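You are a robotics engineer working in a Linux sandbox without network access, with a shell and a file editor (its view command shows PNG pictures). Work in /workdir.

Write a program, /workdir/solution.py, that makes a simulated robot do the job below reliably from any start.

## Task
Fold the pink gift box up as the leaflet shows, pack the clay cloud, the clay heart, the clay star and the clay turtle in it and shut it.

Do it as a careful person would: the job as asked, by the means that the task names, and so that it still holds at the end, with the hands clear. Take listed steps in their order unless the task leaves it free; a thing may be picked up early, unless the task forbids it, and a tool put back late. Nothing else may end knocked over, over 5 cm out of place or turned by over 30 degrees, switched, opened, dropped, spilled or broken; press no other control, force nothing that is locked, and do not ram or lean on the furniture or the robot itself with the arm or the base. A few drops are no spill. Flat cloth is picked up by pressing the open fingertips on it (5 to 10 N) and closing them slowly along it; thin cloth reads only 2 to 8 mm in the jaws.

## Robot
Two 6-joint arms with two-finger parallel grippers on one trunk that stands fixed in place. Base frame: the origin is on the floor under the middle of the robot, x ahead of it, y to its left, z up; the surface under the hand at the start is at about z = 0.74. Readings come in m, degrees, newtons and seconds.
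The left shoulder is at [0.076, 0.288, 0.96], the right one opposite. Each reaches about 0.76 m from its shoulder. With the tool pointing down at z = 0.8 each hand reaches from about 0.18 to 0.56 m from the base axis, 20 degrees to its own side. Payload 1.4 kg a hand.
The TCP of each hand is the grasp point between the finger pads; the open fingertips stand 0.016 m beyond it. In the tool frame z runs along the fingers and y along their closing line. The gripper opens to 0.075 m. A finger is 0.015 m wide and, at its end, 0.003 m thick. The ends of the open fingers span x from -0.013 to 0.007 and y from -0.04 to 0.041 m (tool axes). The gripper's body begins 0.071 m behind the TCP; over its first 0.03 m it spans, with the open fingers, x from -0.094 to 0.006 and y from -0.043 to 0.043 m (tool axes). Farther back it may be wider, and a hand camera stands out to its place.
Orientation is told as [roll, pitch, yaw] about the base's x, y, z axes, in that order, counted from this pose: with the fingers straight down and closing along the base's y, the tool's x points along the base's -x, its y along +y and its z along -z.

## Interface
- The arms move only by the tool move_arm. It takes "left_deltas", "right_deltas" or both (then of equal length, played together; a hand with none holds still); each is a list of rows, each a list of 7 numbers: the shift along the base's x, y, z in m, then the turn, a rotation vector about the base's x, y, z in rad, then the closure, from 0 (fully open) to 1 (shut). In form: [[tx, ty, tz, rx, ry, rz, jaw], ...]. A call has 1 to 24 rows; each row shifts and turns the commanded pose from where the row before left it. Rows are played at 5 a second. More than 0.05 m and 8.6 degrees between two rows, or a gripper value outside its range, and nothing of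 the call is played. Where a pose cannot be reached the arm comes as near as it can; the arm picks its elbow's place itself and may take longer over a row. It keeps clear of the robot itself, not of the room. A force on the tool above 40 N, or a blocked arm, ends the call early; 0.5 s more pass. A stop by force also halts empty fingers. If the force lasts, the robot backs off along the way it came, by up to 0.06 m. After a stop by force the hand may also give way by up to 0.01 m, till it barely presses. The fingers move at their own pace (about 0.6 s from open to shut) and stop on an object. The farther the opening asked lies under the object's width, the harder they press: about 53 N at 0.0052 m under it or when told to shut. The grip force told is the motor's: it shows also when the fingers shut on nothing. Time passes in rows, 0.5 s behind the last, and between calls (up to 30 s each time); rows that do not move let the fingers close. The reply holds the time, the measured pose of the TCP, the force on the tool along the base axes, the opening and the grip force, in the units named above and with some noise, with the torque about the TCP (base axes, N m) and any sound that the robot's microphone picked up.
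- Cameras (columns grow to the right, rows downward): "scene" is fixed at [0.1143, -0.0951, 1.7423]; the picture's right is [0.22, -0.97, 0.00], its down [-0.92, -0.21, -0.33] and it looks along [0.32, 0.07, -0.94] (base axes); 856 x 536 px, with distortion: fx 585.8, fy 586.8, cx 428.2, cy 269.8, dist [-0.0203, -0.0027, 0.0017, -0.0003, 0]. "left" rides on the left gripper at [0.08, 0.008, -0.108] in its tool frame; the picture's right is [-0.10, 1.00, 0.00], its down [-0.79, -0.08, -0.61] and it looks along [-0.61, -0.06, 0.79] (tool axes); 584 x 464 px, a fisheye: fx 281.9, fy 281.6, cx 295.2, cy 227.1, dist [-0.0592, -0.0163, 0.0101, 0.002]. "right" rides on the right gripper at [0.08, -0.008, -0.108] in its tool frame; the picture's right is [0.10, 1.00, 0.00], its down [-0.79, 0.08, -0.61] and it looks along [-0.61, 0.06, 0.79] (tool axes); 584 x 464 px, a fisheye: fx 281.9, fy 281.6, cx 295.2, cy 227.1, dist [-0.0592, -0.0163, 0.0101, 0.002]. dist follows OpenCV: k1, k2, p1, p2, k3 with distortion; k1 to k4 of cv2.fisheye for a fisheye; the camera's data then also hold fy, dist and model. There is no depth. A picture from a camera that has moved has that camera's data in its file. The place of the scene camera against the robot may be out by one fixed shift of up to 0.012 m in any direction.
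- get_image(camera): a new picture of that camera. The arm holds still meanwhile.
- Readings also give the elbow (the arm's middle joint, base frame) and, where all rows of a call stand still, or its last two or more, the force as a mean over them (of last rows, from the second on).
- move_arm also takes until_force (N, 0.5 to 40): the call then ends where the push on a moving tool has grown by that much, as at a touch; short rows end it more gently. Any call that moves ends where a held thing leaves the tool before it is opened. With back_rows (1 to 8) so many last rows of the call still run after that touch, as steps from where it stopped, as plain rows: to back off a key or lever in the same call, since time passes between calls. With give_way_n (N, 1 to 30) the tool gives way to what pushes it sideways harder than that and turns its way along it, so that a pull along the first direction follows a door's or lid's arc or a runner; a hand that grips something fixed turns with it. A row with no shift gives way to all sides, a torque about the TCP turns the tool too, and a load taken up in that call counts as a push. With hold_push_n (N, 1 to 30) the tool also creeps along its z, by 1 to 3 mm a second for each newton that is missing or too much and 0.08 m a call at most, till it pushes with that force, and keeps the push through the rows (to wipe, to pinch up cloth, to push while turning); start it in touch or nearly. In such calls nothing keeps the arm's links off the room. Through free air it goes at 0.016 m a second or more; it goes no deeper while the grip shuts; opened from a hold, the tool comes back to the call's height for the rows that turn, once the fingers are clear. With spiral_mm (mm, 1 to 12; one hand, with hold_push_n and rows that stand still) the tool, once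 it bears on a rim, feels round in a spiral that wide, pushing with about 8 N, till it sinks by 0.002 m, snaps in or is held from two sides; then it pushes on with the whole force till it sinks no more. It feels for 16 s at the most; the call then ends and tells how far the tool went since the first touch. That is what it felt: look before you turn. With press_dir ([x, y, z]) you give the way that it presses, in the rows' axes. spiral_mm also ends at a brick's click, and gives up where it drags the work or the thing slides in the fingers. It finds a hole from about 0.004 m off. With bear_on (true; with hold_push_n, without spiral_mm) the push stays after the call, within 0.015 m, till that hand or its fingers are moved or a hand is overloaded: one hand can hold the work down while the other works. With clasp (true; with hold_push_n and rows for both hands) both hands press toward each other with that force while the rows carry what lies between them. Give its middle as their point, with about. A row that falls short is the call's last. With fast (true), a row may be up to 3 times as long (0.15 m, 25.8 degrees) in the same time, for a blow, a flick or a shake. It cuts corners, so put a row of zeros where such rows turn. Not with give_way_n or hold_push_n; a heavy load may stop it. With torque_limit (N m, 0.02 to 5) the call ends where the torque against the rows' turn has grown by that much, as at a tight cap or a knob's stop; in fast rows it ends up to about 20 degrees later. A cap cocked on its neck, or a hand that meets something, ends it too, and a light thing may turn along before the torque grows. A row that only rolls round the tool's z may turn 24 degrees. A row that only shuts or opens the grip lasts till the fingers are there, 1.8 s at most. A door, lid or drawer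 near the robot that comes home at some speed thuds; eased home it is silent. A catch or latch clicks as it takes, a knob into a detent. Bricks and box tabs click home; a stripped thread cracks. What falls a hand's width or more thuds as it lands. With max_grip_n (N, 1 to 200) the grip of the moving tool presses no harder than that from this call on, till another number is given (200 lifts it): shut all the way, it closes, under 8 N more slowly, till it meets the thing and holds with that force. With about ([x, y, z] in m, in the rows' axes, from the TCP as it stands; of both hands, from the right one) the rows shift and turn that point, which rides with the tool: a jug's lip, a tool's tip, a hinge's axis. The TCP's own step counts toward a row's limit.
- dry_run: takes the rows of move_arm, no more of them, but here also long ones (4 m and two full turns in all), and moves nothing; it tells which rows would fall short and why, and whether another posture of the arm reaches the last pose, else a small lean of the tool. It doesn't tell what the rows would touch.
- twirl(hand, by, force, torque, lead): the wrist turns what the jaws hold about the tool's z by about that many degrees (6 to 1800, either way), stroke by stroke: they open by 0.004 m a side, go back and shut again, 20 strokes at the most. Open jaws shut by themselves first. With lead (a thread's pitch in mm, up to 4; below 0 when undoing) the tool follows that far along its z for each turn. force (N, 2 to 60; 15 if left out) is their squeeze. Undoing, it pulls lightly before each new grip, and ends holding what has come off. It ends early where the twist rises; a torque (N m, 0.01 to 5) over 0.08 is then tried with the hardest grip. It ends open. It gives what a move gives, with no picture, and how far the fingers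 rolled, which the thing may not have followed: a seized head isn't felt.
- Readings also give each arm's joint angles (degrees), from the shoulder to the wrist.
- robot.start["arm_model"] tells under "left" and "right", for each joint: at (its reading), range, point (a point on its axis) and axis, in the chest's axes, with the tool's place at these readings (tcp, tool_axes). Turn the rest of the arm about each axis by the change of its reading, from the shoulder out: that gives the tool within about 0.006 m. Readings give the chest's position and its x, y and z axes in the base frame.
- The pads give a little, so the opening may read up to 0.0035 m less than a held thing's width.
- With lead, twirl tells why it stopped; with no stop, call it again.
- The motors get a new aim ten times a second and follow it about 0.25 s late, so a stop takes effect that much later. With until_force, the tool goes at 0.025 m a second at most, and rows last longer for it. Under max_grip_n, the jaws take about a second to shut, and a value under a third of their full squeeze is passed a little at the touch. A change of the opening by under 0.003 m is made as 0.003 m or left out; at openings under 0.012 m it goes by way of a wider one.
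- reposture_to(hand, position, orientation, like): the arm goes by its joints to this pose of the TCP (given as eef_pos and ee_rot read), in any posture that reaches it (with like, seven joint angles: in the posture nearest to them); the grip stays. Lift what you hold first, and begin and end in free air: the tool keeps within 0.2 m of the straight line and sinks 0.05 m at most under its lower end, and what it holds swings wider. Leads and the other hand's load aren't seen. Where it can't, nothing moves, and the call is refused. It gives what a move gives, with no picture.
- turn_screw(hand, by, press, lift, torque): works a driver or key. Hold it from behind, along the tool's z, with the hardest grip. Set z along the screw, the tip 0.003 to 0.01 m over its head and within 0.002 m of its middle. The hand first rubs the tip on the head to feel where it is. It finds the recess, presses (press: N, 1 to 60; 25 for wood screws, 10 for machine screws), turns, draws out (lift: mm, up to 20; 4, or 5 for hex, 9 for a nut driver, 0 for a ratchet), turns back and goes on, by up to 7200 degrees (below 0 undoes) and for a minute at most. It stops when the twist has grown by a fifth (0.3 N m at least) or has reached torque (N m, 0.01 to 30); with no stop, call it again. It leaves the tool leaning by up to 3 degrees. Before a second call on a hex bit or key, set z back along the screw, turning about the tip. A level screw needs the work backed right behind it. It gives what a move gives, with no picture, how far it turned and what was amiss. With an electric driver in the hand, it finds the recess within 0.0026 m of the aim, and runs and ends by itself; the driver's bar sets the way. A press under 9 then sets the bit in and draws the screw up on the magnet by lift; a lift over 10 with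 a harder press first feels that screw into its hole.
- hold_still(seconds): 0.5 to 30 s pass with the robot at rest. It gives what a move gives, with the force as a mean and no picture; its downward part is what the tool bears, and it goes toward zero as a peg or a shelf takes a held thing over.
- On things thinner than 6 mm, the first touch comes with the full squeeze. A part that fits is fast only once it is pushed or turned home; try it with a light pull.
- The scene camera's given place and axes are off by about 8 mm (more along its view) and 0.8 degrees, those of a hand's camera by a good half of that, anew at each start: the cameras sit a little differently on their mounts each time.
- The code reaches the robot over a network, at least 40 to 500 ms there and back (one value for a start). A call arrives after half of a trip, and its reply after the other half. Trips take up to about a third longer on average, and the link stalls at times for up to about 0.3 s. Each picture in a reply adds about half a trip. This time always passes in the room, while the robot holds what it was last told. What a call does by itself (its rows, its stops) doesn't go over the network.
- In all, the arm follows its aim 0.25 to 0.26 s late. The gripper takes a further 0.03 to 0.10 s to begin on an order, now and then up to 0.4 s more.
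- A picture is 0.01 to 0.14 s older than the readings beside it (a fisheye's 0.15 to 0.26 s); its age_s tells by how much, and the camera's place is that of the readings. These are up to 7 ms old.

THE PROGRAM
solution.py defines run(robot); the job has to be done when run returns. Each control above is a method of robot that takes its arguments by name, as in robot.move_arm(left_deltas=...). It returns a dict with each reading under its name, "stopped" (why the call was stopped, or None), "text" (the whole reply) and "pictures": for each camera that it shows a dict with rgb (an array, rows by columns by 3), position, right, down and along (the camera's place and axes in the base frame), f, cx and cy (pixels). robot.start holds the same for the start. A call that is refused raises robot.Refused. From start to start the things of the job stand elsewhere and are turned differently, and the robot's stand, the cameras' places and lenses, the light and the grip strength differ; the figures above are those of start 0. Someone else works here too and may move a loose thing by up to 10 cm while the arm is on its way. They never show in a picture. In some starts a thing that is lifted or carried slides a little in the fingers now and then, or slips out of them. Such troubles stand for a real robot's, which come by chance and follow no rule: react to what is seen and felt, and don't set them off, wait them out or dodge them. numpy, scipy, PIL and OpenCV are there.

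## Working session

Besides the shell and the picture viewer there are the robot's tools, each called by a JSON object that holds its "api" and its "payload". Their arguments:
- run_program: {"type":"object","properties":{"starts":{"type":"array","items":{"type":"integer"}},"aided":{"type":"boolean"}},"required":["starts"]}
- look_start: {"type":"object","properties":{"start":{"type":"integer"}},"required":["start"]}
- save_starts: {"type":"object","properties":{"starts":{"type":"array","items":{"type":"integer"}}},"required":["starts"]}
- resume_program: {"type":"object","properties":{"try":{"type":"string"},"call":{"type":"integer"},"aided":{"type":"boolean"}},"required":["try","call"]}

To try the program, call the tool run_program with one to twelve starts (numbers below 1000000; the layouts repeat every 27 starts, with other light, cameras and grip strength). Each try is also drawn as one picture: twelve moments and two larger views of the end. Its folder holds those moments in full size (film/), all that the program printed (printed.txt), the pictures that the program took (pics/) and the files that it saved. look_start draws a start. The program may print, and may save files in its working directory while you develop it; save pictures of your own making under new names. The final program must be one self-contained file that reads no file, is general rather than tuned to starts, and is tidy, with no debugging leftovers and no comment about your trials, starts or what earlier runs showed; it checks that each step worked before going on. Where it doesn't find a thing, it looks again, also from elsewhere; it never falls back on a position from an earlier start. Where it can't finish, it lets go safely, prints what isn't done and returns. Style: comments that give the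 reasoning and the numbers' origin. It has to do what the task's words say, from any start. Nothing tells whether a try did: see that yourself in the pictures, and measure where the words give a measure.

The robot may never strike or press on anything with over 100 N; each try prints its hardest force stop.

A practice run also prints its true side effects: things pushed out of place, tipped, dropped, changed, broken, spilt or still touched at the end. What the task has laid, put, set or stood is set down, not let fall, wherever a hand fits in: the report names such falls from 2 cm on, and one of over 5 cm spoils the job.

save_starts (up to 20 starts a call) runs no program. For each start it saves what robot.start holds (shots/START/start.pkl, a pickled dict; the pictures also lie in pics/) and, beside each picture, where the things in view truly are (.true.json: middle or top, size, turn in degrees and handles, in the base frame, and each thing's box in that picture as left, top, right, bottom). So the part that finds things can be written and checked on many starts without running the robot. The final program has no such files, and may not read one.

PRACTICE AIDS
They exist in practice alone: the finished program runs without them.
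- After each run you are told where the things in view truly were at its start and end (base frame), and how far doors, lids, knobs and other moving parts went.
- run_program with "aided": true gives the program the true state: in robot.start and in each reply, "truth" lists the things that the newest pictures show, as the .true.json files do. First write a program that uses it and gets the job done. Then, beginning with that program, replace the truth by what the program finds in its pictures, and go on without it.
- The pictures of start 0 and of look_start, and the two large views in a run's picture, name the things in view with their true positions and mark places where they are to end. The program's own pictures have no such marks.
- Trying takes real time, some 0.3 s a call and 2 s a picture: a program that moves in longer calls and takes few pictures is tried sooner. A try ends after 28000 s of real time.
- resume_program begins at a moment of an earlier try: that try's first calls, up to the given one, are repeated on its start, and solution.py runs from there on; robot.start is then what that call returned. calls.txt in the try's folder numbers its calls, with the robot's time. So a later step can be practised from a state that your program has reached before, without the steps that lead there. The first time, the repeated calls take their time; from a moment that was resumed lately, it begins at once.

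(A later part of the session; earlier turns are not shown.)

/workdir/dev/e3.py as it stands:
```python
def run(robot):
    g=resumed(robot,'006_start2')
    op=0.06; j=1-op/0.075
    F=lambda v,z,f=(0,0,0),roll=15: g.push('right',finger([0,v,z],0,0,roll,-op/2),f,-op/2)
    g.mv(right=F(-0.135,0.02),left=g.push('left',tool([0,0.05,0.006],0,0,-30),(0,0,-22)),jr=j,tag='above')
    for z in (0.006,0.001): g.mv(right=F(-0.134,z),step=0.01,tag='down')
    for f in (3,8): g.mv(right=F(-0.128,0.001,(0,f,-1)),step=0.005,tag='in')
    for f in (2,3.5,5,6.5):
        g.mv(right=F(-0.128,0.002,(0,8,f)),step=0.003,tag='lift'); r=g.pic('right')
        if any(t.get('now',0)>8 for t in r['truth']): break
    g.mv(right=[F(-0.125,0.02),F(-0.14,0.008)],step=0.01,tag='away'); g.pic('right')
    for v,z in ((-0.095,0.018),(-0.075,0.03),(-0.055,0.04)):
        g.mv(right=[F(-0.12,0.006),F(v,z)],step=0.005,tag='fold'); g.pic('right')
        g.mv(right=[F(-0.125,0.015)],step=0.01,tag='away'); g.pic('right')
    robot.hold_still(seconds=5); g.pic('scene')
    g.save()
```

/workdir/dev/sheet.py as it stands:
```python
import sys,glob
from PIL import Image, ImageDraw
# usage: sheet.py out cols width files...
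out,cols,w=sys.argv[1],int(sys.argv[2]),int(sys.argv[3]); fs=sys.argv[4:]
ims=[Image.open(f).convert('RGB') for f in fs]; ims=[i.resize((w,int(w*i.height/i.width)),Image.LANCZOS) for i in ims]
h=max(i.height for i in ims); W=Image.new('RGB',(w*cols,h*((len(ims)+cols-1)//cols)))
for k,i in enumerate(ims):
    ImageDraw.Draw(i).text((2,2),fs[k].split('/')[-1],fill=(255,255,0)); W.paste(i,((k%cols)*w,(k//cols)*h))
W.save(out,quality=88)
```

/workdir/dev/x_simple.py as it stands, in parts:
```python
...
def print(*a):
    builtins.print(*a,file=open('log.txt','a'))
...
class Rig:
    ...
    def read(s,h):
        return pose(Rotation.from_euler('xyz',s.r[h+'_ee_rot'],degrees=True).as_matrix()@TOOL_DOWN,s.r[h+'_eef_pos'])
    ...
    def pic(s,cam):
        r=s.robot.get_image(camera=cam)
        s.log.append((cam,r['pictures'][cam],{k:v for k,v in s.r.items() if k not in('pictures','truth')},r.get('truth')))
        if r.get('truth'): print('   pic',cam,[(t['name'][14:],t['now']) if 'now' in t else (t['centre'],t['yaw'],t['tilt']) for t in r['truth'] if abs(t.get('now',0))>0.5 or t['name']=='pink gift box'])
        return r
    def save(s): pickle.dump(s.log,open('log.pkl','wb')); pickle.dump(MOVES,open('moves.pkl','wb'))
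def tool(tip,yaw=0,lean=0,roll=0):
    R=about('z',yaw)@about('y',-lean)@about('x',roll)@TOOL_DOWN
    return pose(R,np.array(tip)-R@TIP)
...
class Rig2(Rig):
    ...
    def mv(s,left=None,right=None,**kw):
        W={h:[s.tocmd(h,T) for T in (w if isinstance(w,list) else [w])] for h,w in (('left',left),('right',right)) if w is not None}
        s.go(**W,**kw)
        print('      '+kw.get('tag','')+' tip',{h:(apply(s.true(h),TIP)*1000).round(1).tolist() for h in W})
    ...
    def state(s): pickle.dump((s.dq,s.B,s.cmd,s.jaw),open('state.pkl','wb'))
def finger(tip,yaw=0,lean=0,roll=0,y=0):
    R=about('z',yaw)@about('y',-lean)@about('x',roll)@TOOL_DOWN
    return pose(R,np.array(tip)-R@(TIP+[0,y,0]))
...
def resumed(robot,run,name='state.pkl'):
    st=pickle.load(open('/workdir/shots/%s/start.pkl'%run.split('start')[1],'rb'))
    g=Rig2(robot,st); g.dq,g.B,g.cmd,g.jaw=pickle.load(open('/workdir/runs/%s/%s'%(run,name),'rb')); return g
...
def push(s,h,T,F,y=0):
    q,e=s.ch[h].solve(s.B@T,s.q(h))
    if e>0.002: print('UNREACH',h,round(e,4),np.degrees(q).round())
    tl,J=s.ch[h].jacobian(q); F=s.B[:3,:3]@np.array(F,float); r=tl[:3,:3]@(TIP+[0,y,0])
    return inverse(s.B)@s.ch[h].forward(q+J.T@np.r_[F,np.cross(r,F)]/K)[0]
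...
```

```bash
cd /workdir; d=$(ls -d runs/* | tail -1); echo $d; cat $d/log.txt | cut -c1-130
```

```text
runs/010_start2
above 41.9 left [0.3549, 0.0128, 0.7535] off [ 26.8 -53.7  61.6] [-15.7  -1.5   1.7] F [-0.6, 1.3, 21.7] op 0.0 {}
above 41.9 right [0.3176, -0.156, 0.7821] off [-0.9 -0.5  0.6] [ 0.8 -0.6  0. ] F [-1.9, -2.3, 1.6] op 0.0601 {}
      above tip {'left': [0.7, 52.2, 4.6], 'right': [-0.6, -106.4, 28.3]}
down 42.9 right [0.3174, -0.1546, 0.77] off [-1.3 -0.1  2. ] [ 0.6 -0.2  0.1] F [-0.8, -1.7, 0.8] op 0.0601 {}
      down tip {'right': [-1.2, -105.1, 15.9]}
down 43.7 right [0.3185, -0.1538, 0.765] off [-0.2  0.7  1.9] [ 0.7 -0.3  0.2] F [0.4, 0.1, 3.3] op 0.0601 {}
      down tip {'right': [-0.2, -104.1, 10.7]}
in 45.4 right [0.3197, -0.1482, 0.765] off [ -7.3 -12.8  -2.5] [-2.6  1.  -0.4] F [-3.4, -4.1, 1.4] op 0.0604 {}
      in tip {'right': [0.1, -98.6, 10.6]}
in 47.2 right [0.3204, -0.1468, 0.7654] off [-18.4 -34.2 -13.4] [-8.3  3.2 -1.4] F [-3.4, -7.6, 2.5] op 0.0607 {}
      in tip {'right': [0.6, -97.1, 10.9]}
lift 48.4 right [0.3211, -0.1464, 0.7662] off [-19.1 -36.3 -18.2] [-9.   3.5 -1.4] F [-4.2, -8.2, -0.2] op 0.0607 {}
      lift tip {'right': [1.2, -96.6, 11.7]}
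   pic right [([0.34, -0.055, 0.741], -101.0, 0)]
lift 49.3 right [0.3212, -0.1464, 0.7669] off [-19.8 -37.5 -19.9] [-9.5  3.7 -1.4] F [-3.8, -7.6, -0.8] op 0.0607 {}
      lift tip {'right': [1.3, -96.6, 12.5]}
   pic right [([0.34, -0.055, 0.741], -101.0, 0), ('right side', 1.3)]
lift 50.2 right [0.3213, -0.1464, 0.7675] off [-20.4 -38.7 -21.7] [-9.9  3.9 -1.4] F [-3.5, -6.9, -0.6] op 0.0607 {}
      lift tip {'right': [1.4, -96.6, 13.1]}
   pic right [([0.34, -0.055, 0.741], -101.0, 0), ('right side', 1.8)]
lift 51.1 right [0.3214, -0.1462, 0.7676] off [-21.  -39.7 -23.9] [-10.2   4.   -1.4] F [-2.3, -8.0, -1.7] op 0.0607 {}
      lift tip {'right': [1.4, -96.4, 13.2]}
   pic right [([0.34, -0.055, 0.741], -101.0, 0), ('right side', 1.9)]
away 53.4 right [0.3188, -0.1576, 0.7708] off [1.1 2.9 1. ] [ 0.4 -0.4 -0. ] F [-1.0, -0.4, 0.7] op 0.0601 {}
      away tip {'right': [0.7, -107.9, 16.7]}
   pic right [([0.34, -0.055, 0.741], -101.0, 0), ('right side', 0.8)]
fold 56.3 right [0.3257, -0.1154, 0.7801] off [ 0.5 -0.2 -0.1] [ 0.2 -0.3  0.1] F [-3.4, -0.9, 1.1] op 0.0601 {}
      fold tip {'right': [0.6, -66.1, 25.6]}
   pic right [([0.34, -0.055, 0.741], -101.0, 0), ('right side', 0.8)]
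away 57.8 right [0.3202, -0.144, 0.7721] off [ 0.   1.4 -4.7] [-0.5  0.6 -0.3] F [0.9, 1.7, -1.1] op 0.0601 {}
      away tip {'right': [-0.4, -94.9, 17.9]}
   pic right [([0.34, -0.055, 0.741], -101.0, 0), ('right side', 0.8)]
fold 61.3 right [0.3288, -0.0967, 0.7917] off [ 0.2 -1.7 -0.5] [ 0.4 -0.3  0.4] F [-1.9, -1.6, 0.4] op 0.0601 {}
      fold tip {'right': [0.6, -47.5, 37.2]}
   pic right [([0.34, -0.055, 0.741], -101.0, 0), ('right side', 0.8)]
away 63.2 right [0.3198, -0.1446, 0.7734] off [-0.3  0.9 -3.4] [-0.5  0.3 -0. ] F [1.3, 1.3, -0.5] op 0.0601 {}
      away tip {'right': [-0.6, -95.5, 19.2]}
   pic right [([0.34, -0.055, 0.741], -101.0, 0), ('right side', 0.8)]
fold 67.6 right [0.3318, -0.0756, 0.8034] off [-0.1 -0.8  1. ] [ 0.2 -0.7  0.4] F [-2.0, -1.4, 0.4] op 0.0601 {}
      fold tip {'right': [0.2, -26.7, 48.7]}
   pic right [([0.34, -0.055, 0.741], -101.0, 0), ('right side', 0.8)]
away 69.9 right [0.3188, -0.1436, 0.774] off [-1.4  1.8 -2.8] [-0.4  0.4 -0.1] F [2.4, 1.2, -2.1] op 0.0601 {}
      away tip {'right': [-1.8, -94.6, 19.9]}
   pic right [([0.34, -0.055, 0.741], -101.0, 0), ('right side', 0.8)]
   pic scene [([0.34, -0.055, 0.741], -101.0, 0), ('right side', 0.8)]
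```

```bash
cd /workdir; python3 - <<'E'
s=open('dev/e3.py').read()
s=s.replace("for f in (2,3.5,5,6.5):","for z in (0.006,0.009,0.012,0.015,0.018):").replace("F(-0.128,0.002,(0,8,f))","F(-0.128,z,(0,8,4))").replace(">8 for",">15 for")
s=s.replace("g.mv(right=[F(-0.125,0.02),F(-0.14,0.008)]","g.mv(right=[F(-0.13,0.012),F(-0.14,0.008)]")
open('dev/e3.py','w').write(s)
E
cat src/a_base.py src/b_card.py dev/x_simple.py dev/e3.py > solution.py
```

```text
(no output)
```

{"api": "resume_program", "payload": {"try": "006_start2", "call": 27, "aided": true}}

```text
start 2: the program ran to its end; ended at 77 s after 31 calls; force stops 0; side effects: giftbox is still touched; picture: runs/011_start2/film.png
truly, at the start (base frame, m): pink gift box middle [0.339, -0.055, 0.741], turned -101.0 degrees; clay cloud middle [0.514, 0.209, 0.749], turned 104.0 degrees; pink gift box inside top [0.341, -0.055, 0.743], turned -101.0 degrees; clay heart middle [0.359, 0.214, 0.749], turned -60.0 degrees; clay star middle [0.741, -0.218, 0.749], turned 155.0 degrees; clay turtle middle [0.514, -0.263, 0.749], turned -30.0 degrees; pink gift box right side middle [0.32, -0.155, 0.741], turned to -0.0 degrees (shut 90.0, open 0.0); pink gift box right back ear middle [0.425, -0.175, 0.741], turned to 0.0 degrees (shut 90.0, open 0.0); pink gift box right front ear middle [0.214, -0.134, 0.741], turned to -0.0 degrees (shut 90.0, open 0.0)
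truly, at the end (base frame, m): pink gift box middle [0.34, -0.055, 0.741], turned -101.0 degrees; clay cloud middle [0.514, 0.209, 0.749], turned 104.0 degrees; pink gift box inside top [0.341, -0.055, 0.743], turned -101.0 degrees; clay heart middle [0.359, 0.214, 0.749], turned -60.0 degrees; clay star middle [0.741, -0.218, 0.749], turned 155.0 degrees; clay turtle middle [0.514, -0.263, 0.749], turned -30.0 degrees; pink gift box right side middle [0.32, -0.155, 0.742], turned to -0.0 degrees (shut 90.0, open 0.0); pink gift box left side middle [0.359, 0.045, 0.742], turned to 0.0 degrees (shut 90.0, open 0.0); pink gift box right front ear middle [0.215, -0.135, 0.742], turned to 0.0 degrees (shut 90.0, open 0.0); pink gift box right back ear middle [0.425, -0.176, 0.742], turned to 0.0 degrees (shut 90.0, open 0.0); pink gift box left back ear middle [0.464, 0.025, 0.742], turned to 0.0 degrees (shut 90.0, open 0.0); pink gift box left front ear middle [0.254, 0.066, 0.742], turned to -0.0 degrees (shut 90.0, open 0.0); pink gift box back wall middle [0.445, -0.075, 0.741], turned to 0.0 degrees (shut 90.0, open 0.0); pink gift box front wall middle [0.234, -0.035, 0.742], turned to 0.0 degrees (shut 90.0, open 0.0); pink gift box wall top middle [0.206, -0.029, 0.742], turned to -0.0 degrees (shut 90.0, open 0.0); pink gift box inner wall middle [0.178, -0.024, 0.742], turned to -0.0 degrees (shut 90.0, open 0.0)
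truly, parts that move: pink gift box right side turns from 90 (shut) to 0 (open) degrees: -0 at the start, -0 to 6.4 on the way, -0 at the end; pink gift box right back ear turns from 90 (shut) to 0 (open) degrees: 0 at the start, 0 to 0 on the way, 0 at the end; pink gift box right front ear turns from 90 (shut) to 0 (open) degrees: -0 at the start, -0 to -0 on the way, 0 at the end; pink gift box left side turns from 90 (shut) to 0 (open) degrees: 0 at the start, 0 to 0 on the way, 0 at the end; pink gift box left back ear turns from 90 (shut) to 0 (open) degrees: 0 at the start, 0 to 0 on the way, 0 at the end; pink gift box left front ear turns from 90 (shut) to 0 (open) degrees: 0 at the start, 0 to 0 on the way, -0 at the end; pink gift box back wall turns from 90 (shut) to 0 (open) degrees: 0 at the start, 0 to 0 on the way, 0 at the end; pink gift box front wall turns from 90 (shut) to 0 (open) degrees: 0 at the start, 0 to 0 on the way, 0 at the end
```

```bash
cd /workdir; d=$(ls -d runs/* | tail -1); echo $d; tail -n +10 $d/log.txt | cut -c1-130
```

```text
runs/011_start2
in 47.2 right [0.3205, -0.1467, 0.7651] off [-18.3 -34.1 -13.7] [-8.3  3.1 -1.4] F [-3.4, -8.1, 2.5] op 0.0607 {}
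      in tip {'right': [0.7, -97.0, 10.6]}
lift 48.8 right [0.3214, -0.1464, 0.7686] off [-19.6 -37.8 -22.9] [-9.8  4.  -1.4] F [-1.2, -6.8, -2.2] op 0.0607 {}
      lift tip {'right': [1.4, -96.6, 14.3]}
   pic right [([0.34, -0.055, 0.741], -101.0, 0), ('right side', 3.3)]
lift 49.7 right [0.3217, -0.1462, 0.77] off [-19.2 -37.6 -24.4] [-9.8  3.9 -1.3] F [-0.3, -6.3, -3.7] op 0.0607 {}
      lift tip {'right': [1.7, -96.4, 15.7]}
   pic right [([0.34, -0.055, 0.741], -101.0, 0), ('right side', 4.4)]
lift 50.7 right [0.3217, -0.1462, 0.7717] off [-19.1 -37.5 -25.6] [-9.7  3.8 -1.3] F [1.3, -7.6, -4.8] op 0.0607 {}
      lift tip {'right': [1.7, -96.3, 17.4]}
   pic right [([0.34, -0.055, 0.741], -101.0, 0), ('right side', 6.4)]
lift 51.6 right [0.3252, -0.1316, 0.7797] off [-15.4 -22.9 -20.6] [-6.1  3.2 -0.6] F [0.3, -1.2, -2.9] op 0.0601 {}
      lift tip {'right': [3.0, -80.5, 25.7]}
   pic right [([0.34, -0.055, 0.741], -101.0, 0)]
lift 52.5 right [0.3382, -0.1128, 0.7953] off [-2.3 -4.  -7.9] [-1.2  0.3  0.1] F [-0.6, -0.2, -0.9] op 0.0601 {}
      lift tip {'right': [13.6, -58.8, 41.2]}
   pic right [([0.34, -0.055, 0.741], -101.0, 0)]
away 54.8 right [0.3207, -0.1561, 0.772] off [3.1 4.5 2.2] [ 0.8 -0.5 -0.1] F [-1.1, 0.2, 1.1] op 0.0601 {}
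      away tip {'right': [2.4, -106.0, 17.9]}
   pic right [([0.34, -0.055, 0.741], -101.0, 0)]
fold 57.7 right [0.3261, -0.1166, 0.7795] off [ 0.9 -1.4 -0.7] [ 0.4 -0.3  0.1] F [-2.7, -2.0, 1.1] op 0.0601 {}
      fold tip {'right': [1.2, -67.2, 25.0]}
   pic right [([0.34, -0.055, 0.741], -101.0, 0)]
away 59.2 right [0.3188, -0.1454, 0.7728] off [-1.4  0.  -4. ] [-0.3  0.6 -0.1] F [2.0, 2.1, -1.5] op 0.0601 {}
      away tip {'right': [-1.6, -96.4, 18.7]}
   pic right [([0.34, -0.055, 0.741], -101.0, 0)]
fold 62.7 right [0.3295, -0.0958, 0.7931] off [ 0.9 -0.8  0.9] [ 0.3 -0.2  0.2] F [-2.2, -1.3, 0.4] op 0.0601 {}
      fold tip {'right': [1.1, -46.6, 38.6]}
   pic right [([0.34, -0.055, 0.741], -101.0, 0)]
away 64.6 right [0.3211, -0.1437, 0.773] off [ 0.9  1.7 -3.8] [-0.3  0.4 -0.1] F [4.0, 1.9, -1.5] op 0.0601 {}
      away tip {'right': [0.5, -94.3, 18.8]}
   pic right [([0.34, -0.055, 0.741], -101.0, 0)]
fold 68.9 right [0.333, -0.0757, 0.8039] off [ 1.1 -0.9  1.5] [ 0.4 -0.3  0.4] F [-3.0, -1.7, 0.6] op 0.0601 {}
      fold tip {'right': [1.3, -26.6, 49.3]}
   pic right [([0.34, -0.055, 0.741], -101.0, 0)]
away 71.2 right [0.3196, -0.1431, 0.774] off [-0.6  2.3 -2.8] [-0.5  0.3  0.2] F [2.1, 1.1, -2.0] op 0.0601 {}
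      away tip {'right': [-1.1, -94.1, 19.9]}
   pic right [([0.34, -0.055, 0.741], -101.0, 0)]
   pic scene [([0.34, -0.055, 0.741], -101.0, 0)]
```

```bash
cd /workdir; cat > dev/e3.py <<'E'
def run(robot):
    g=resumed(robot,'006_start2')
    op=0.06; j=1-op/0.075
    F=lambda v,z,f=(0,0,0),roll=10: g.push('right',finger([0,v,z],0,0,roll,-op/2),f,-op/2)
    H=lambda f: g.push('left',tool([0,0.05,0.005],0,0,-30),(0,-f,-22))
    g.mv(right=F(-0.135,0.02),left=H(0),jr=j,tag='above')
    for z in (0.006,0.001): g.mv(right=F(-0.134,z),step=0.01,tag='down')
    g.mv(right=F(-0.128,0.001,(0,4,-1)),step=0.005,tag='in')
    N=14
    g.mv(right=F(-0.128,0.002,(0,N,-1)),left=H(N*.6),step=0.01,tag='in')
    def arc(a,N,P=3):
        c,s=np.cos(np.radians(a)),np.sin(np.radians(a))
        return F(-0.0765-0.0515*c,0.003+0.0515*s,(0,N*c+P*s,-N*s+P*c+2),10-a*0.3)
    g.mv(right=[arc(a,N) for a in range(0,41,8)],tag='arc'); g.pic('right')
    g.mv(right=[arc(40,2,1),F(-0.14,0.035)],left=[H(0)]*2,tag='off'); g.pic('right')
    robot.hold_still(seconds=3); g.pic('right')
    g.mv(right=[F(-0.14,0.004)],tag='down');
    for v,z in ((-0.095,0.018),(-0.075,0.03),(-0.055,0.04)):
        g.mv(right=[F(-0.12,0.005),F(v,z,(0,2,1),20)],step=0.005,tag='fold'); g.pic('right')
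        g.mv(right=[F(-0.125,0.015)],step=0.01,tag='away'); g.pic('right')
    robot.hold_still(seconds=10); g.pic('scene')
    g.save()
E
cat src/a_base.py src/b_card.py dev/x_simple.py dev/e3.py > solution.py
```

```text
(no output)
```

{"api": "resume_program", "payload": {"try": "006_start2", "call": 27, "aided": true}}

```text
start 2: the program ran to its end; ended at 85 s after 26 calls; force stops 0; side effects: giftbox is still touched; picture: runs/012_start2/film.png
truly, at the start (base frame, m): pink gift box middle [0.339, -0.055, 0.741], turned -101.0 degrees; clay cloud middle [0.514, 0.209, 0.749], turned 104.0 degrees; pink gift box inside top [0.341, -0.055, 0.743], turned -101.0 degrees; clay heart middle [0.359, 0.214, 0.749], turned -60.0 degrees; clay star middle [0.741, -0.218, 0.749], turned 155.0 degrees; clay turtle middle [0.514, -0.263, 0.749], turned -30.0 degrees; pink gift box right side middle [0.32, -0.155, 0.741], turned to -0.0 degrees (shut 90.0, open 0.0); pink gift box right back ear middle [0.425, -0.175, 0.741], turned to 0.0 degrees (shut 90.0, open 0.0); pink gift box right front ear middle [0.214, -0.134, 0.741], turned to -0.0 degrees (shut 90.0, open 0.0)
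truly, at the end (base frame, m): pink gift box middle [0.339, -0.055, 0.741], turned -101.0 degrees; clay cloud middle [0.514, 0.209, 0.749], turned 104.0 degrees; pink gift box inside top [0.341, -0.056, 0.743], turned -101.0 degrees; clay heart middle [0.359, 0.214, 0.749], turned -60.0 degrees; clay star middle [0.741, -0.218, 0.749], turned 155.0 degrees; clay turtle middle [0.514, -0.263, 0.749], turned -30.0 degrees; pink gift box right side middle [0.32, -0.156, 0.742], turned to 0.2 degrees (shut 90.0, open 0.0); pink gift box left side middle [0.359, 0.045, 0.742], turned to 0.0 degrees (shut 90.0, open 0.0); pink gift box right back ear middle [0.425, -0.176, 0.742], turned to 0.0 degrees (shut 90.0, open 0.0); pink gift box left back ear middle [0.464, 0.024, 0.742], turned to 0.0 degrees (shut 90.0, open 0.0); pink gift box right front ear middle [0.214, -0.135, 0.742], turned to 0.0 degrees (shut 90.0, open 0.0); pink gift box left front ear middle [0.254, 0.065, 0.742], turned to 0.0 degrees (shut 90.0, open 0.0); pink gift box back wall middle [0.445, -0.076, 0.741], turned to 0.0 degrees (shut 90.0, open 0.0); pink gift box front wall middle [0.234, -0.035, 0.742], turned to 0.0 degrees (shut 90.0, open 0.0); pink gift box wall top middle [0.206, -0.029, 0.742], turned to -0.0 degrees (shut 90.0, open 0.0); pink gift box inner wall middle [0.178, -0.024, 0.742], turned to -0.0 degrees (shut 90.0, open 0.0)
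truly, parts that move: pink gift box right side turns from 90 (shut) to 0 (open) degrees: -0 at the start, -0 to 0.2 on the way, 0.2 at the end; pink gift box right back ear turns from 90 (shut) to 0 (open) degrees: 0 at the start, 0 to 0 on the way, 0 at the end; pink gift box right front ear turns from 90 (shut) to 0 (open) degrees: -0 at the start, -0 to -0 on the way, 0 at the end; pink gift box left side turns from 90 (shut) to 0 (open) degrees: 0 at the start, 0 to 0 on the way, 0 at the end; pink gift box left back ear turns from 90 (shut) to 0 (open) degrees: 0 at the start, 0 to 0 on the way, 0 at the end; pink gift box left front ear turns from 90 (shut) to 0 (open) degrees: 0 at the start, 0 to 0 on the way, 0 at the end; pink gift box back wall turns from 90 (shut) to 0 (open) degrees: 0 at the start, 0 to 0 on the way, 0 at the end; pink gift box front wall turns from 90 (shut) to 0 (open) degrees: 0 at the start, 0 to 0 on the way, 0 at the end
```

```bash
cd /workdir; d=$(ls -d runs/* | tail -1); echo $d; tail -n +8 $d/log.txt | cut -c1-130
```

```text
runs/012_start2
in 45.5 right [0.3216, -0.1454, 0.7629] off [ -9.7 -18.4  -3.7] [-3.7  1.6 -0.3] F [-3.1, -5.8, 1.3] op 0.0604 {}
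      in tip {'right': [1.2, -97.1, 8.2]}
in 47.3 left [0.3534, 0.0111, 0.7541] off [ 23.  -16.6  52.9] [-8.4 -0.2  2.1] F [1.2, 8.6, 22.0] op 0.0 {}
in 47.3 right [0.3236, -0.1425, 0.7639] off [-31.3 -64.1 -28.9] [-15.4   6.2  -2.3] F [-5.7, -15.0, 2.0] op 0.0614 {}
      in tip {'left': [-0.7, 50.1, 5.3], 'right': [2.8, -93.8, 9.1]}
arc 49.1 right [0.3583, -0.0587, 0.8061] off [-0.9 -1.5  2. ] [ 0.4 -0.6  0.1] F [-2.6, -1.9, 0.2] op 0.0601 {}
      arc tip {'right': [24.8, -6.1, 50.0]}
   pic right [([0.34, -0.055, 0.741], -101.0, 0)]
off 50.9 left [0.3545, 0.0129, 0.7534] off [ 26.5 -53.6  62.5] [-16.   -1.3   1.8] F [1.1, 1.0, 22.5] op 0.0 {}
off 50.9 right [0.3182, -0.1575, 0.7908] off [-0.3  0.9 -2.9] [-0.4  0.2 -0.2] F [2.8, 1.6, -0.4] op 0.0601 {}
      off tip {'left': [0.2, 52.2, 4.5], 'right': [-0.5, -109.8, 37.2]}
   pic right [([0.34, -0.055, 0.741], -101.0, 0)]
   pic right [([0.34, -0.055, 0.741], -101.0, 0)]
down 55.8 right [0.321, -0.1574, 0.7671] off [2.6 1.  3.4] [-0.1 -0.8 -0.3] F [0.3, 0.3, 1.9] op 0.0601 {}
      down tip {'right': [2.6, -109.1, 12.5]}
fold 59.1 right [0.3295, -0.107, 0.7848] off [-0.7  0.1 -4. ] [-0.9  0.3  0.3] F [1.8, 1.6, -2.7] op 0.0601 {}
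      fold tip {'right': [3.5, -55.3, 30.5]}
   pic right [([0.34, -0.055, 0.741], -101.0, 0)]
away 60.6 right [0.3207, -0.1396, 0.776] off [-0.2  3.7  1.5] [ 0.6 -0.3  0.1] F [-2.6, -1.1, 1.6] op 0.0601 {}
      away tip {'right': [-0.7, -91.8, 21.7]}
   pic right [([0.339, -0.055, 0.741], -101.0, 0)]
fold 64.5 right [0.3282, -0.091, 0.7935] off [-5.5 -4.5 -7.9] [-1.5  1.2 -0.2] F [0.7, -1.0, -1.0] op 0.0601 {}
      fold tip {'right': [-0.6, -40.2, 39.2]}
   pic right [([0.339, -0.055, 0.741], -101.0, 0)]
away 66.6 right [0.3241, -0.1359, 0.7797] off [3.2 7.4 5.1] [ 1.  -0.8  0.4] F [-0.9, -0.3, 0.7] op 0.0601 {}
      away tip {'right': [2.1, -87.6, 25.3]}
   pic right [([0.339, -0.055, 0.741], -101.0, 0)]
fold 71.5 right [0.3317, -0.0711, 0.8043] off [-5.3 -5.3 -7.8] [-1.4  0.8 -0. ] F [-0.7, -2.0, -1.7] op 0.0601 {}
      fold tip {'right': [-0.3, -20.4, 49.8]}
   pic right [([0.339, -0.055, 0.741], -101.0, 0)]
away 74.1 right [0.3235, -0.1365, 0.7783] off [2.6 6.7 3.8] [ 0.9 -0.9  0.5] F [1.6, 0.2, -0.3] op 0.0601 {}
      away tip {'right': [1.6, -88.2, 23.9]}
   pic right [([0.339, -0.055, 0.741], -101.0, 0)]
   pic scene [([0.339, -0.055, 0.741], -101.0, 0)]
```

```bash
cd /workdir; python3 - <<'E'
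s=open('dev/e3.py').read()
a=s.index("    for z in (0.006,0.001)"); b=s.index("    def arc")
s=s[:a]+'''    for z in (0.006,0.0): g.mv(right=F(-0.132,z),step=0.01,tag='down')
    g.mv(right=F(-0.132,0.0,(0,0,-6)),step=0.01,tag='down')
    g.mv(right=F(-0.128,0.0,(0,6,-3)),step=0.005,tag='in')
    N=9
    g.mv(right=F(-0.128,0.0,(0,N,-2)),left=H(N*.4),step=0.01,tag='in'); g.pic('right')
'''+s[b:]
s=s.replace("0.003+0.0515*s","0.002+0.0515*s").replace("for a in range(0,41,8)]","for a in range(0,41,5)]")
open('dev/e3.py','w').write(s)
E
cat src/a_base.py src/b_card.py dev/x_simple.py dev/e3.py > solution.py
```

```text
(no output)
```

{"api": "resume_program", "payload": {"try": "006_start2", "call": 27, "aided": true}}

```text
start 2: the program ran to its end; ended at 86 s after 28 calls; force stops 0; side effects: giftbox is still touched; giftbox right side is still touched; picture: runs/013_start2/film.png
truly, at the start (base frame, m): pink gift box middle [0.339, -0.055, 0.741], turned -101.0 degrees; clay cloud middle [0.514, 0.209, 0.749], turned 104.0 degrees; pink gift box inside top [0.341, -0.055, 0.743], turned -101.0 degrees; clay heart middle [0.359, 0.214, 0.749], turned -60.0 degrees; clay star middle [0.741, -0.218, 0.749], turned 155.0 degrees; clay turtle middle [0.514, -0.263, 0.749], turned -30.0 degrees; pink gift box right side middle [0.32, -0.155, 0.741], turned to -0.0 degrees (shut 90.0, open 0.0); pink gift box right back ear middle [0.425, -0.175, 0.741], turned to 0.0 degrees (shut 90.0, open 0.0); pink gift box right front ear middle [0.214, -0.134, 0.741], turned to -0.0 degrees (shut 90.0, open 0.0)
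truly, at the end (base frame, m): pink gift box middle [0.339, -0.054, 0.741], turned -101.0 degrees; clay cloud middle [0.514, 0.209, 0.749], turned 104.0 degrees; pink gift box inside top [0.341, -0.054, 0.743], turned -101.0 degrees; clay heart middle [0.359, 0.214, 0.749], turned -60.0 degrees; clay star middle [0.741, -0.218, 0.749], turned 155.0 degrees; clay turtle middle [0.514, -0.263, 0.749], turned -30.0 degrees; pink gift box right side middle [0.319, -0.153, 0.748], turned to 14.6 degrees (shut 90.0, open 0.0); pink gift box left side middle [0.359, 0.046, 0.742], turned to 0.1 degrees (shut 90.0, open 0.0); pink gift box right front ear middle [0.214, -0.132, 0.748], turned to 0.0 degrees (shut 90.0, open 0.0); pink gift box right back ear middle [0.424, -0.174, 0.748], turned to 0.0 degrees (shut 90.0, open 0.0); pink gift box left back ear middle [0.464, 0.025, 0.742], turned to 0.0 degrees (shut 90.0, open 0.0); pink gift box left front ear middle [0.254, 0.067, 0.742], turned to -0.0 degrees (shut 90.0, open 0.0); pink gift box back wall middle [0.444, -0.075, 0.741], turned to 0.0 degrees (shut 90.0, open 0.0); pink gift box front wall middle [0.234, -0.033, 0.742], turned to 0.0 degrees (shut 90.0, open 0.0); pink gift box wall top middle [0.206, -0.027, 0.742], turned to -0.0 degrees (shut 90.0, open 0.0); pink gift box inner wall middle [0.178, -0.022, 0.742], turned to -0.0 degrees (shut 90.0, open 0.0)
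truly, parts that move: pink gift box right side turns from 90 (shut) to 0 (open) degrees: -0 at the start, -0 to 34.7 on the way, 14.6 at the end; pink gift box right back ear turns from 90 (shut) to 0 (open) degrees: 0 at the start, 0 to 0 on the way, 0 at the end; pink gift box right front ear turns from 90 (shut) to 0 (open) degrees: -0 at the start, -0 to -0 on the way, 0 at the end; pink gift box left side turns from 90 (shut) to 0 (open) degrees: 0 at the start, 0 to 0.1 on the way, 0.1 at the end; pink gift box left back ear turns from 90 (shut) to 0 (open) degrees: 0 at the start, 0 to 0 on the way, 0 at the end; pink gift box left front ear turns from 90 (shut) to 0 (open) degrees: 0 at the start, 0 to 0 on the way, -0 at the end; pink gift box back wall turns from 90 (shut) to 0 (open) degrees: 0 at the start, 0 to 0 on the way, 0 at the end; pink gift box front wall turns from 90 (shut) to 0 (open) degrees: 0 at the start, 0 to 0 on the way, 0 at the end
```

```bash
cd /workdir; d=$(ls -d runs/* | tail -1); echo $d; tail -n +6 $d/log.txt | cut -c1-130
```

```text
runs/013_start2
down 43.7 right [0.3186, -0.1502, 0.7619] off [-1.2  0.1  2. ] [0.6 0.  0.2] F [-0.7, -0.1, 2.5] op 0.0601 {}
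      down tip {'right': [-1.2, -102.3, 7.3]}
down 44.5 right [0.3187, -0.1507, 0.761] off [1.7 3.4 8.6] [ 1.4 -0.3  0. ] F [-0.3, -1.0, 7.3] op 0.0601 {}
      down tip {'right': [-1.0, -102.9, 6.4]}
in 46.9 right [0.3209, -0.1446, 0.7622] off [-15.  -26.3  -4.8] [-5.9  2.6 -0.5] F [-3.0, -8.7, 5.7] op 0.0604 {}
      in tip {'right': [0.3, -96.4, 7.5]}
in 47.9 left [0.3544, 0.0121, 0.7536] off [ 25.  -37.7  58.9] [-12.7  -0.8   1.8] F [0.7, 5.2, 21.7] op 0.0 {}
in 47.9 right [0.3217, -0.1438, 0.7626] off [-22.  -40.9 -12.9] [-9.6  4.  -1.2] F [-3.5, -9.3, 2.5] op 0.0607 {}
      in tip {'left': [0.2, 51.3, 4.8], 'right': [1.0, -95.5, 7.8]}
   pic right [([0.34, -0.055, 0.741], -101.0, 0)]
arc 50.4 right [0.344, -0.0884, 0.7963] off [-5.2 -9.2 -2.3] [-3.   0.5  0.4] F [-2.2, -0.2, -0.1] op 0.0601 {}
      arc tip {'right': [14.5, -40.0, 41.0]}
   pic right [([0.34, -0.055, 0.741], -101.0, 0), ('right side', 10.4)]
off 51.9 left [0.355, 0.013, 0.7532] off [ 27.  -53.5  62.3] [-16.   -1.2   1.8] F [0.6, 2.1, 21.9] op 0.0 {}
off 51.9 right [0.3186, -0.1566, 0.7904] off [ 0.1  1.8 -3.3] [-0.6  0.3 -0.1] F [3.3, 2.4, -1.2] op 0.0601 {}
      off tip {'left': [0.7, 52.3, 4.3], 'right': [-0.2, -108.9, 36.8]}
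   pic right [([0.34, -0.055, 0.741], -101.0, 0), ('right side', 10.4)]
   pic right [([0.34, -0.055, 0.741], -101.0, 0), ('right side', 10.4)]
down 56.7 right [0.3207, -0.1557, 0.7662] off [2.3 2.7 2.5] [-0.3 -0.8 -0.3] F [1.0, 0.5, 2.2] op 0.0601 {}
      down tip {'right': [2.0, -107.6, 11.6]}
fold 60.1 right [0.3225, -0.1421, 0.7703] off [ -7.7 -35.  -18.5] [-9.9  1.4 -1.5] F [3.1, -6.5, -0.7] op 0.0607 {}
      fold tip {'right': [1.8, -93.2, 15.6]}
   pic right [([0.34, -0.055, 0.741], -101.0, 0), ('right side', 14.9)]
away 61.6 right [0.3195, -0.1451, 0.7725] off [-1.4 -1.9 -2. ] [-0.2 -0.1  0. ] F [-2.6, -3.2, 1.0] op 0.0601 {}
      away tip {'right': [-1.1, -97.5, 18.1]}
   pic right [([0.34, -0.055, 0.741], -101.0, 0), ('right side', 13.1)]
fold 65.5 right [0.3208, -0.1389, 0.7756] off [-12.8 -52.4 -25.8] [-13.    2.3  -1.3] F [-0.7, -10.1, -1.0] op 0.0611 {}
      fold tip {'right': [-0.7, -91.4, 21.1]}
   pic right [([0.34, -0.055, 0.741], -101.0, 0), ('right side', 18.1)]
away 67.6 right [0.3195, -0.1438, 0.7742] off [-1.4 -0.6 -0.3] [-0.9 -0.1 -0. ] F [-0.9, -0.6, 0.7] op 0.0601 {}
      away tip {'right': [-1.3, -96.5, 19.8]}
   pic right [([0.34, -0.055, 0.741], -101.0, 0), ('right side', 18.2)]
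fold 72.5 right [0.3209, -0.1295, 0.7857] off [-16.1 -63.7 -26.4] [-15.1   3.1  -1.4] F [-1.5, -14.0, 1.9] op 0.0611 {}
      fold tip {'right': [-2.4, -83.0, 31.5]}
   pic right [([0.339, -0.054, 0.741], -101.0, 0), ('right side', 34.7)]
away 75.0 right [0.3196, -0.1438, 0.7757] off [-1.3 -0.5  1.2] [-1.2 -0.1 -0.1] F [0.9, 0.0, 2.4] op 0.0601 {}
      away tip {'right': [-1.2, -96.6, 21.4]}
   pic right [([0.339, -0.054, 0.741], -101.0, 0), ('right side', 15.0)]
   pic scene [([0.339, -0.054, 0.741], -101.0, 0), ('right side', 14.6)]
```

```bash
cd /workdir
grep -n . runs/013_start2/calls.txt | sed -n '1,2p;36,42p'
python3 - <<'E'
s=open('dev/e3.py').read()
a=s.index("    robot.hold_still(seconds=3)")
s=s[:a]+'''    g.state(); print('CALLS')
    op=0.02
    G=lambda v,z,f,roll: g.push('right',finger([0,v,z],0,0,roll,-0.01),f,-0.01)
    def under(a,r=0.036,P=4):
        c,s=np.cos(np.radians(a)),np.sin(np.radians(a))
        return G(-0.0765-r*c-0.003*s,0.0014+r*s-0.002*c,(0,P*s,P*c),np.clip(75-a,-20,50))
    g.mv(right=[G(-0.145,0.02,(0,0,0),50),G(-0.14,0.001,(0,0,0),50)],left=[g.push('left',tool([0.05,0.07,0.005],0,0,-40),(0,0,-5))]*0+[H(2)],jr=1-op/0.075,tag='down')
    g.mv(right=[G(-0.115,0.002,(0,1,0),50)],step=0.006,tag='under'); g.pic('right')
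    last=10
    for top in (50,75,100,125):
        g.mv(right=[under(a) for a in range(last,top+1,5)],tag='fold'); g.pic('right')
        robot.hold_still(seconds=2); g.pic('scene')
        last=int(top*0.4)//5*5
        g.mv(right=[under(a,P=0) for a in range(top,last-1,-10)],tag='back'); g.pic('right')
    robot.hold_still(seconds=20); g.pic('scene')
    g.save()
'''
s=s.replace("    op=0.02\n","").replace("jr=1-op/0.075,tag='down')","jr=1-0.02/0.075,tag='down')")
open('dev/e3.py','w').write(s)
E
cat src/a_base.py src/b_card.py dev/x_simple.py dev/e3.py > solution.py
```

```text
1:1 1.8 s move_arm
2:2 4.8 s move_arm
36:36 50.5 s get_image
37:37 51.9 s move_arm
38:38 52.0 s get_image
39:39 55.6 s hold_still
40:40 55.7 s get_image
41:41 56.7 s move_arm
42:42 60.1 s move_arm
```

{"api": "resume_program", "payload": {"try": "006_start2", "call": 27, "aided": true}}

```text
start 2: the program ran to its end; ended at 112 s after 40 calls; force stops 0; side effects: giftbox is still touched; picture: runs/014_start2/film.png
truly, at the start (base frame, m): pink gift box middle [0.339, -0.055, 0.741], turned -101.0 degrees; clay cloud middle [0.514, 0.209, 0.749], turned 104.0 degrees; pink gift box inside top [0.341, -0.055, 0.743], turned -101.0 degrees; clay heart middle [0.359, 0.214, 0.749], turned -60.0 degrees; clay star middle [0.741, -0.218, 0.749], turned 155.0 degrees; clay turtle middle [0.514, -0.263, 0.749], turned -30.0 degrees; pink gift box right side middle [0.32, -0.155, 0.741], turned to -0.0 degrees (shut 90.0, open 0.0); pink gift box right back ear middle [0.425, -0.175, 0.741], turned to 0.0 degrees (shut 90.0, open 0.0); pink gift box right front ear middle [0.214, -0.134, 0.741], turned to -0.0 degrees (shut 90.0, open 0.0)
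truly, at the end (base frame, m): pink gift box middle [0.339, -0.056, 0.741], turned -101.0 degrees; clay cloud middle [0.514, 0.209, 0.749], turned 104.0 degrees; pink gift box inside top [0.341, -0.056, 0.743], turned -101.0 degrees; clay heart middle [0.359, 0.214, 0.749], turned -60.0 degrees; clay star middle [0.741, -0.218, 0.749], turned 155.0 degrees; clay turtle middle [0.514, -0.263, 0.749], turned -30.0 degrees; pink gift box right side middle [0.323, -0.14, 0.765], turned to 67.3 degrees (shut 90.0, open 0.0); pink gift box left side middle [0.359, 0.045, 0.742], turned to 0.7 degrees (shut 90.0, open 0.0); pink gift box right front ear middle [0.217, -0.12, 0.765], turned to 0.0 degrees (shut 90.0, open 0.0); pink gift box right back ear middle [0.427, -0.161, 0.765], turned to 0.0 degrees (shut 90.0, open 0.0); pink gift box left back ear middle [0.464, 0.024, 0.742], turned to 0.0 degrees (shut 90.0, open 0.0); pink gift box left front ear middle [0.254, 0.065, 0.742], turned to 0.0 degrees (shut 90.0, open 0.0); pink gift box back wall middle [0.445, -0.076, 0.741], turned to 0.0 degrees (shut 90.0, open 0.0); pink gift box front wall middle [0.234, -0.035, 0.742], turned to 0.0 degrees (shut 90.0, open 0.0); pink gift box wall top middle [0.206, -0.029, 0.742], turned to -0.0 degrees (shut 90.0, open 0.0); pink gift box inner wall middle [0.178, -0.024, 0.742], turned to -0.0 degrees (shut 90.0, open 0.0)
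truly, parts that move: pink gift box right side turns from 90 (shut) to 0 (open) degrees: -0 at the start, -0 to 118.3 on the way, 67.3 at the end; pink gift box right back ear turns from 90 (shut) to 0 (open) degrees: 0 at the start, 0 to 0 on the way, 0 at the end; pink gift box right front ear turns from 90 (shut) to 0 (open) degrees: -0 at the start, -0 to -0 on the way, 0 at the end; pink gift box left side turns from 90 (shut) to 0 (open) degrees: 0 at the start, 0 to 0.7 on the way, 0.7 at the end; pink gift box left back ear turns from 90 (shut) to 0 (open) degrees: 0 at the start, 0 to 0 on the way, 0 at the end; pink gift box left front ear turns from 90 (shut) to 0 (open) degrees: 0 at the start, 0 to 0 on the way, 0 at the end; pink gift box back wall turns from 90 (shut) to 0 (open) degrees: 0 at the start, 0 to 0.2 on the way, 0 at the end; pink gift box front wall turns from 90 (shut) to 0 (open) degrees: 0 at the start, 0 to 0 on the way, 0 at the end
```

```bash
cd /workdir; d=$(ls -d runs/* | tail -1); echo $d; tail -n +16 $d/log.txt | cut -c1-130;  python3 dev/sheet.py pics/s.jpg 4 400 $(ls $d/pics/*.png | tail -14 | head -12)
```

```text
runs/014_start2
arc 50.4 right [0.3286, -0.1176, 0.7888] off [-20.6 -38.4  -9.8] [-8.4  3.9 -0.4] F [-4.3, -5.0, 0.9] op 0.0601 {}
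      arc tip {'right': [3.1, -72.5, 34.5]}
   pic right [([0.34, -0.055, 0.741], -101.0, 0), ('right side', 11.6)]
off 51.9 left [0.3546, 0.0129, 0.7534] off [ 26.6 -53.6  62.5] [-16.   -1.2   1.8] F [0.3, 1.8, 21.5] op 0.0 {}
off 51.9 right [0.3185, -0.1568, 0.7906] off [ 0.   1.6 -3.1] [-0.7  0.1 -0.1] F [3.1, 1.5, -1.8] op 0.0601 {}
      off tip {'left': [0.3, 52.2, 4.5], 'right': [-0.3, -109.2, 36.9]}
   pic right [([0.34, -0.055, 0.741], -101.0, 0), ('right side', 11.6)]
CALLS
down 54.0 left [0.3543, 0.0124, 0.7536] off [ 25.5 -44.8  60.7] [-14.2  -0.9   1.8] F [1.0, 2.4, 20.9] op 0.0 {}
down 54.0 right [0.31, -0.1905, 0.7563] off [ 1.7  0.6 -0.4] [-0.9 -0.5 -0. ] F [0.4, 0.1, 2.6] op 0.0201 {}
      down tip {'left': [0.1, 51.6, 4.7], 'right': [1.5, -132.9, 7.9]}
under 55.6 right [0.3142, -0.168, 0.7568] off [ 1.  -3.8 -3.8] [-0.9 -0.6 -0.5] F [0.9, -2.9, 0.2] op 0.0201 {}
      under tip {'right': [1.7, -110.2, 7.4]}
   pic right [([0.34, -0.055, 0.741], -101.0, 0), ('right side', 15.4)]
fold 58.2 right [0.3206, -0.1466, 0.7815] off [ -6.9 -16.8 -15.1] [-3.7  1.1 -0.8] F [0.2, -6.1, -2.7] op 0.0205 {}
      fold tip {'right': [1.7, -93.8, 28.3]}
   pic right [([0.34, -0.055, 0.741], -101.0, 0), ('right side', 49.1)]
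   pic scene [([0.34, -0.055, 0.741], -101.0, 0), ('right side', 49.5)]
back 62.8 right [0.3156, -0.1619, 0.7669] off [ 2.2  0.6 -1.6] [-1.3 -0.2 -0.4] F [-0.4, -0.1, 1.9] op 0.0201 {}
      back tip {'right': [2.0, -104.3, 17.4]}
   pic right [([0.34, -0.055, 0.741], -101.0, 0), ('right side', 30.1)]
fold 66.2 right [0.3254, -0.1177, 0.7894] off [-11.  -17.2  -6.8] [-3.3  1.9  0.1] F [-5.3, -5.3, -2.1] op 0.0205 {}
      fold tip {'right': [-0.2, -72.8, 35.3]}
   pic right [([0.339, -0.055, 0.742], -101.0, 0), ('right side', 81.8), ('left side', 0.7)]
   pic scene [([0.34, -0.055, 0.742], -101.0, 0), ('right side', 82.6), ('left side', 0.7)]
back 71.6 right [0.3182, -0.1536, 0.7789] off [2.4 2.4 1.2] [-0.6 -0.3 -0.4] F [0.2, 0.2, 1.7] op 0.0201 {}
      back tip {'right': [2.0, -97.5, 27.8]}
   pic right [([0.339, -0.055, 0.741], -101.0, 0), ('right side', 45.6), ('left side', 0.7)]
fold 75.5 right [0.3273, -0.0968, 0.7851] off [-12.4 -20.3   2. ] [-3.7  2.7  0.8] F [-3.4, -6.4, 1.2] op 0.0205 {}
      fold tip {'right': [-2.5, -59.1, 33.1]}
   pic right [([0.339, -0.055, 0.741], -101.0, 0), ('right side', 106.4), ('left side', 0.7)]
   pic scene [([0.34, -0.055, 0.741], -101.0, 0), ('right side', 107.6), ('left side', 0.7)]
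back 81.3 right [0.3208, -0.1492, 0.7829] off [3.8 3.5 2.5] [-0.5 -1.  -0.4] F [-0.3, 0.1, 2.3] op 0.0201 {}
      back tip {'right': [3.4, -94.0, 30.9]}
   pic right [([0.339, -0.055, 0.741], -101.0, 0), ('right side', 58.6), ('left side', 0.7)]
fold 85.6 right [0.3291, -0.0881, 0.7826] off [-12.5 -24.7   7.9] [-4.2  2.7  0.8] F [-3.3, -6.7, 1.1] op 0.0205 {'right hand out 
      fold tip {'right': [-2.1, -50.8, 30.8]}
   pic right [([0.34, -0.055, 0.741], -101.0, 0), ('right side', 118.0), ('left side', 0.7)]
   pic scene [([0.34, -0.055, 0.741], -101.0, 0), ('right side', 118.3), ('left side', 0.7)]
back 91.7 right [0.3187, -0.1408, 0.7854] off [-1.8  0.3 -1.3] [-0.9  0.2 -0.2] F [3.1, 1.2, -1.8] op 0.0201 {}
      back tip {'right': [-1.9, -90.5, 31.8]}
   pic right [([0.34, -0.055, 0.741], -101.0, 0), ('right side', 67.3), ('left side', 0.7)]
   pic scene [([0.339, -0.056, 0.741], -101.0, 0), ('right side', 67.3), ('left side', 0.7)]
```

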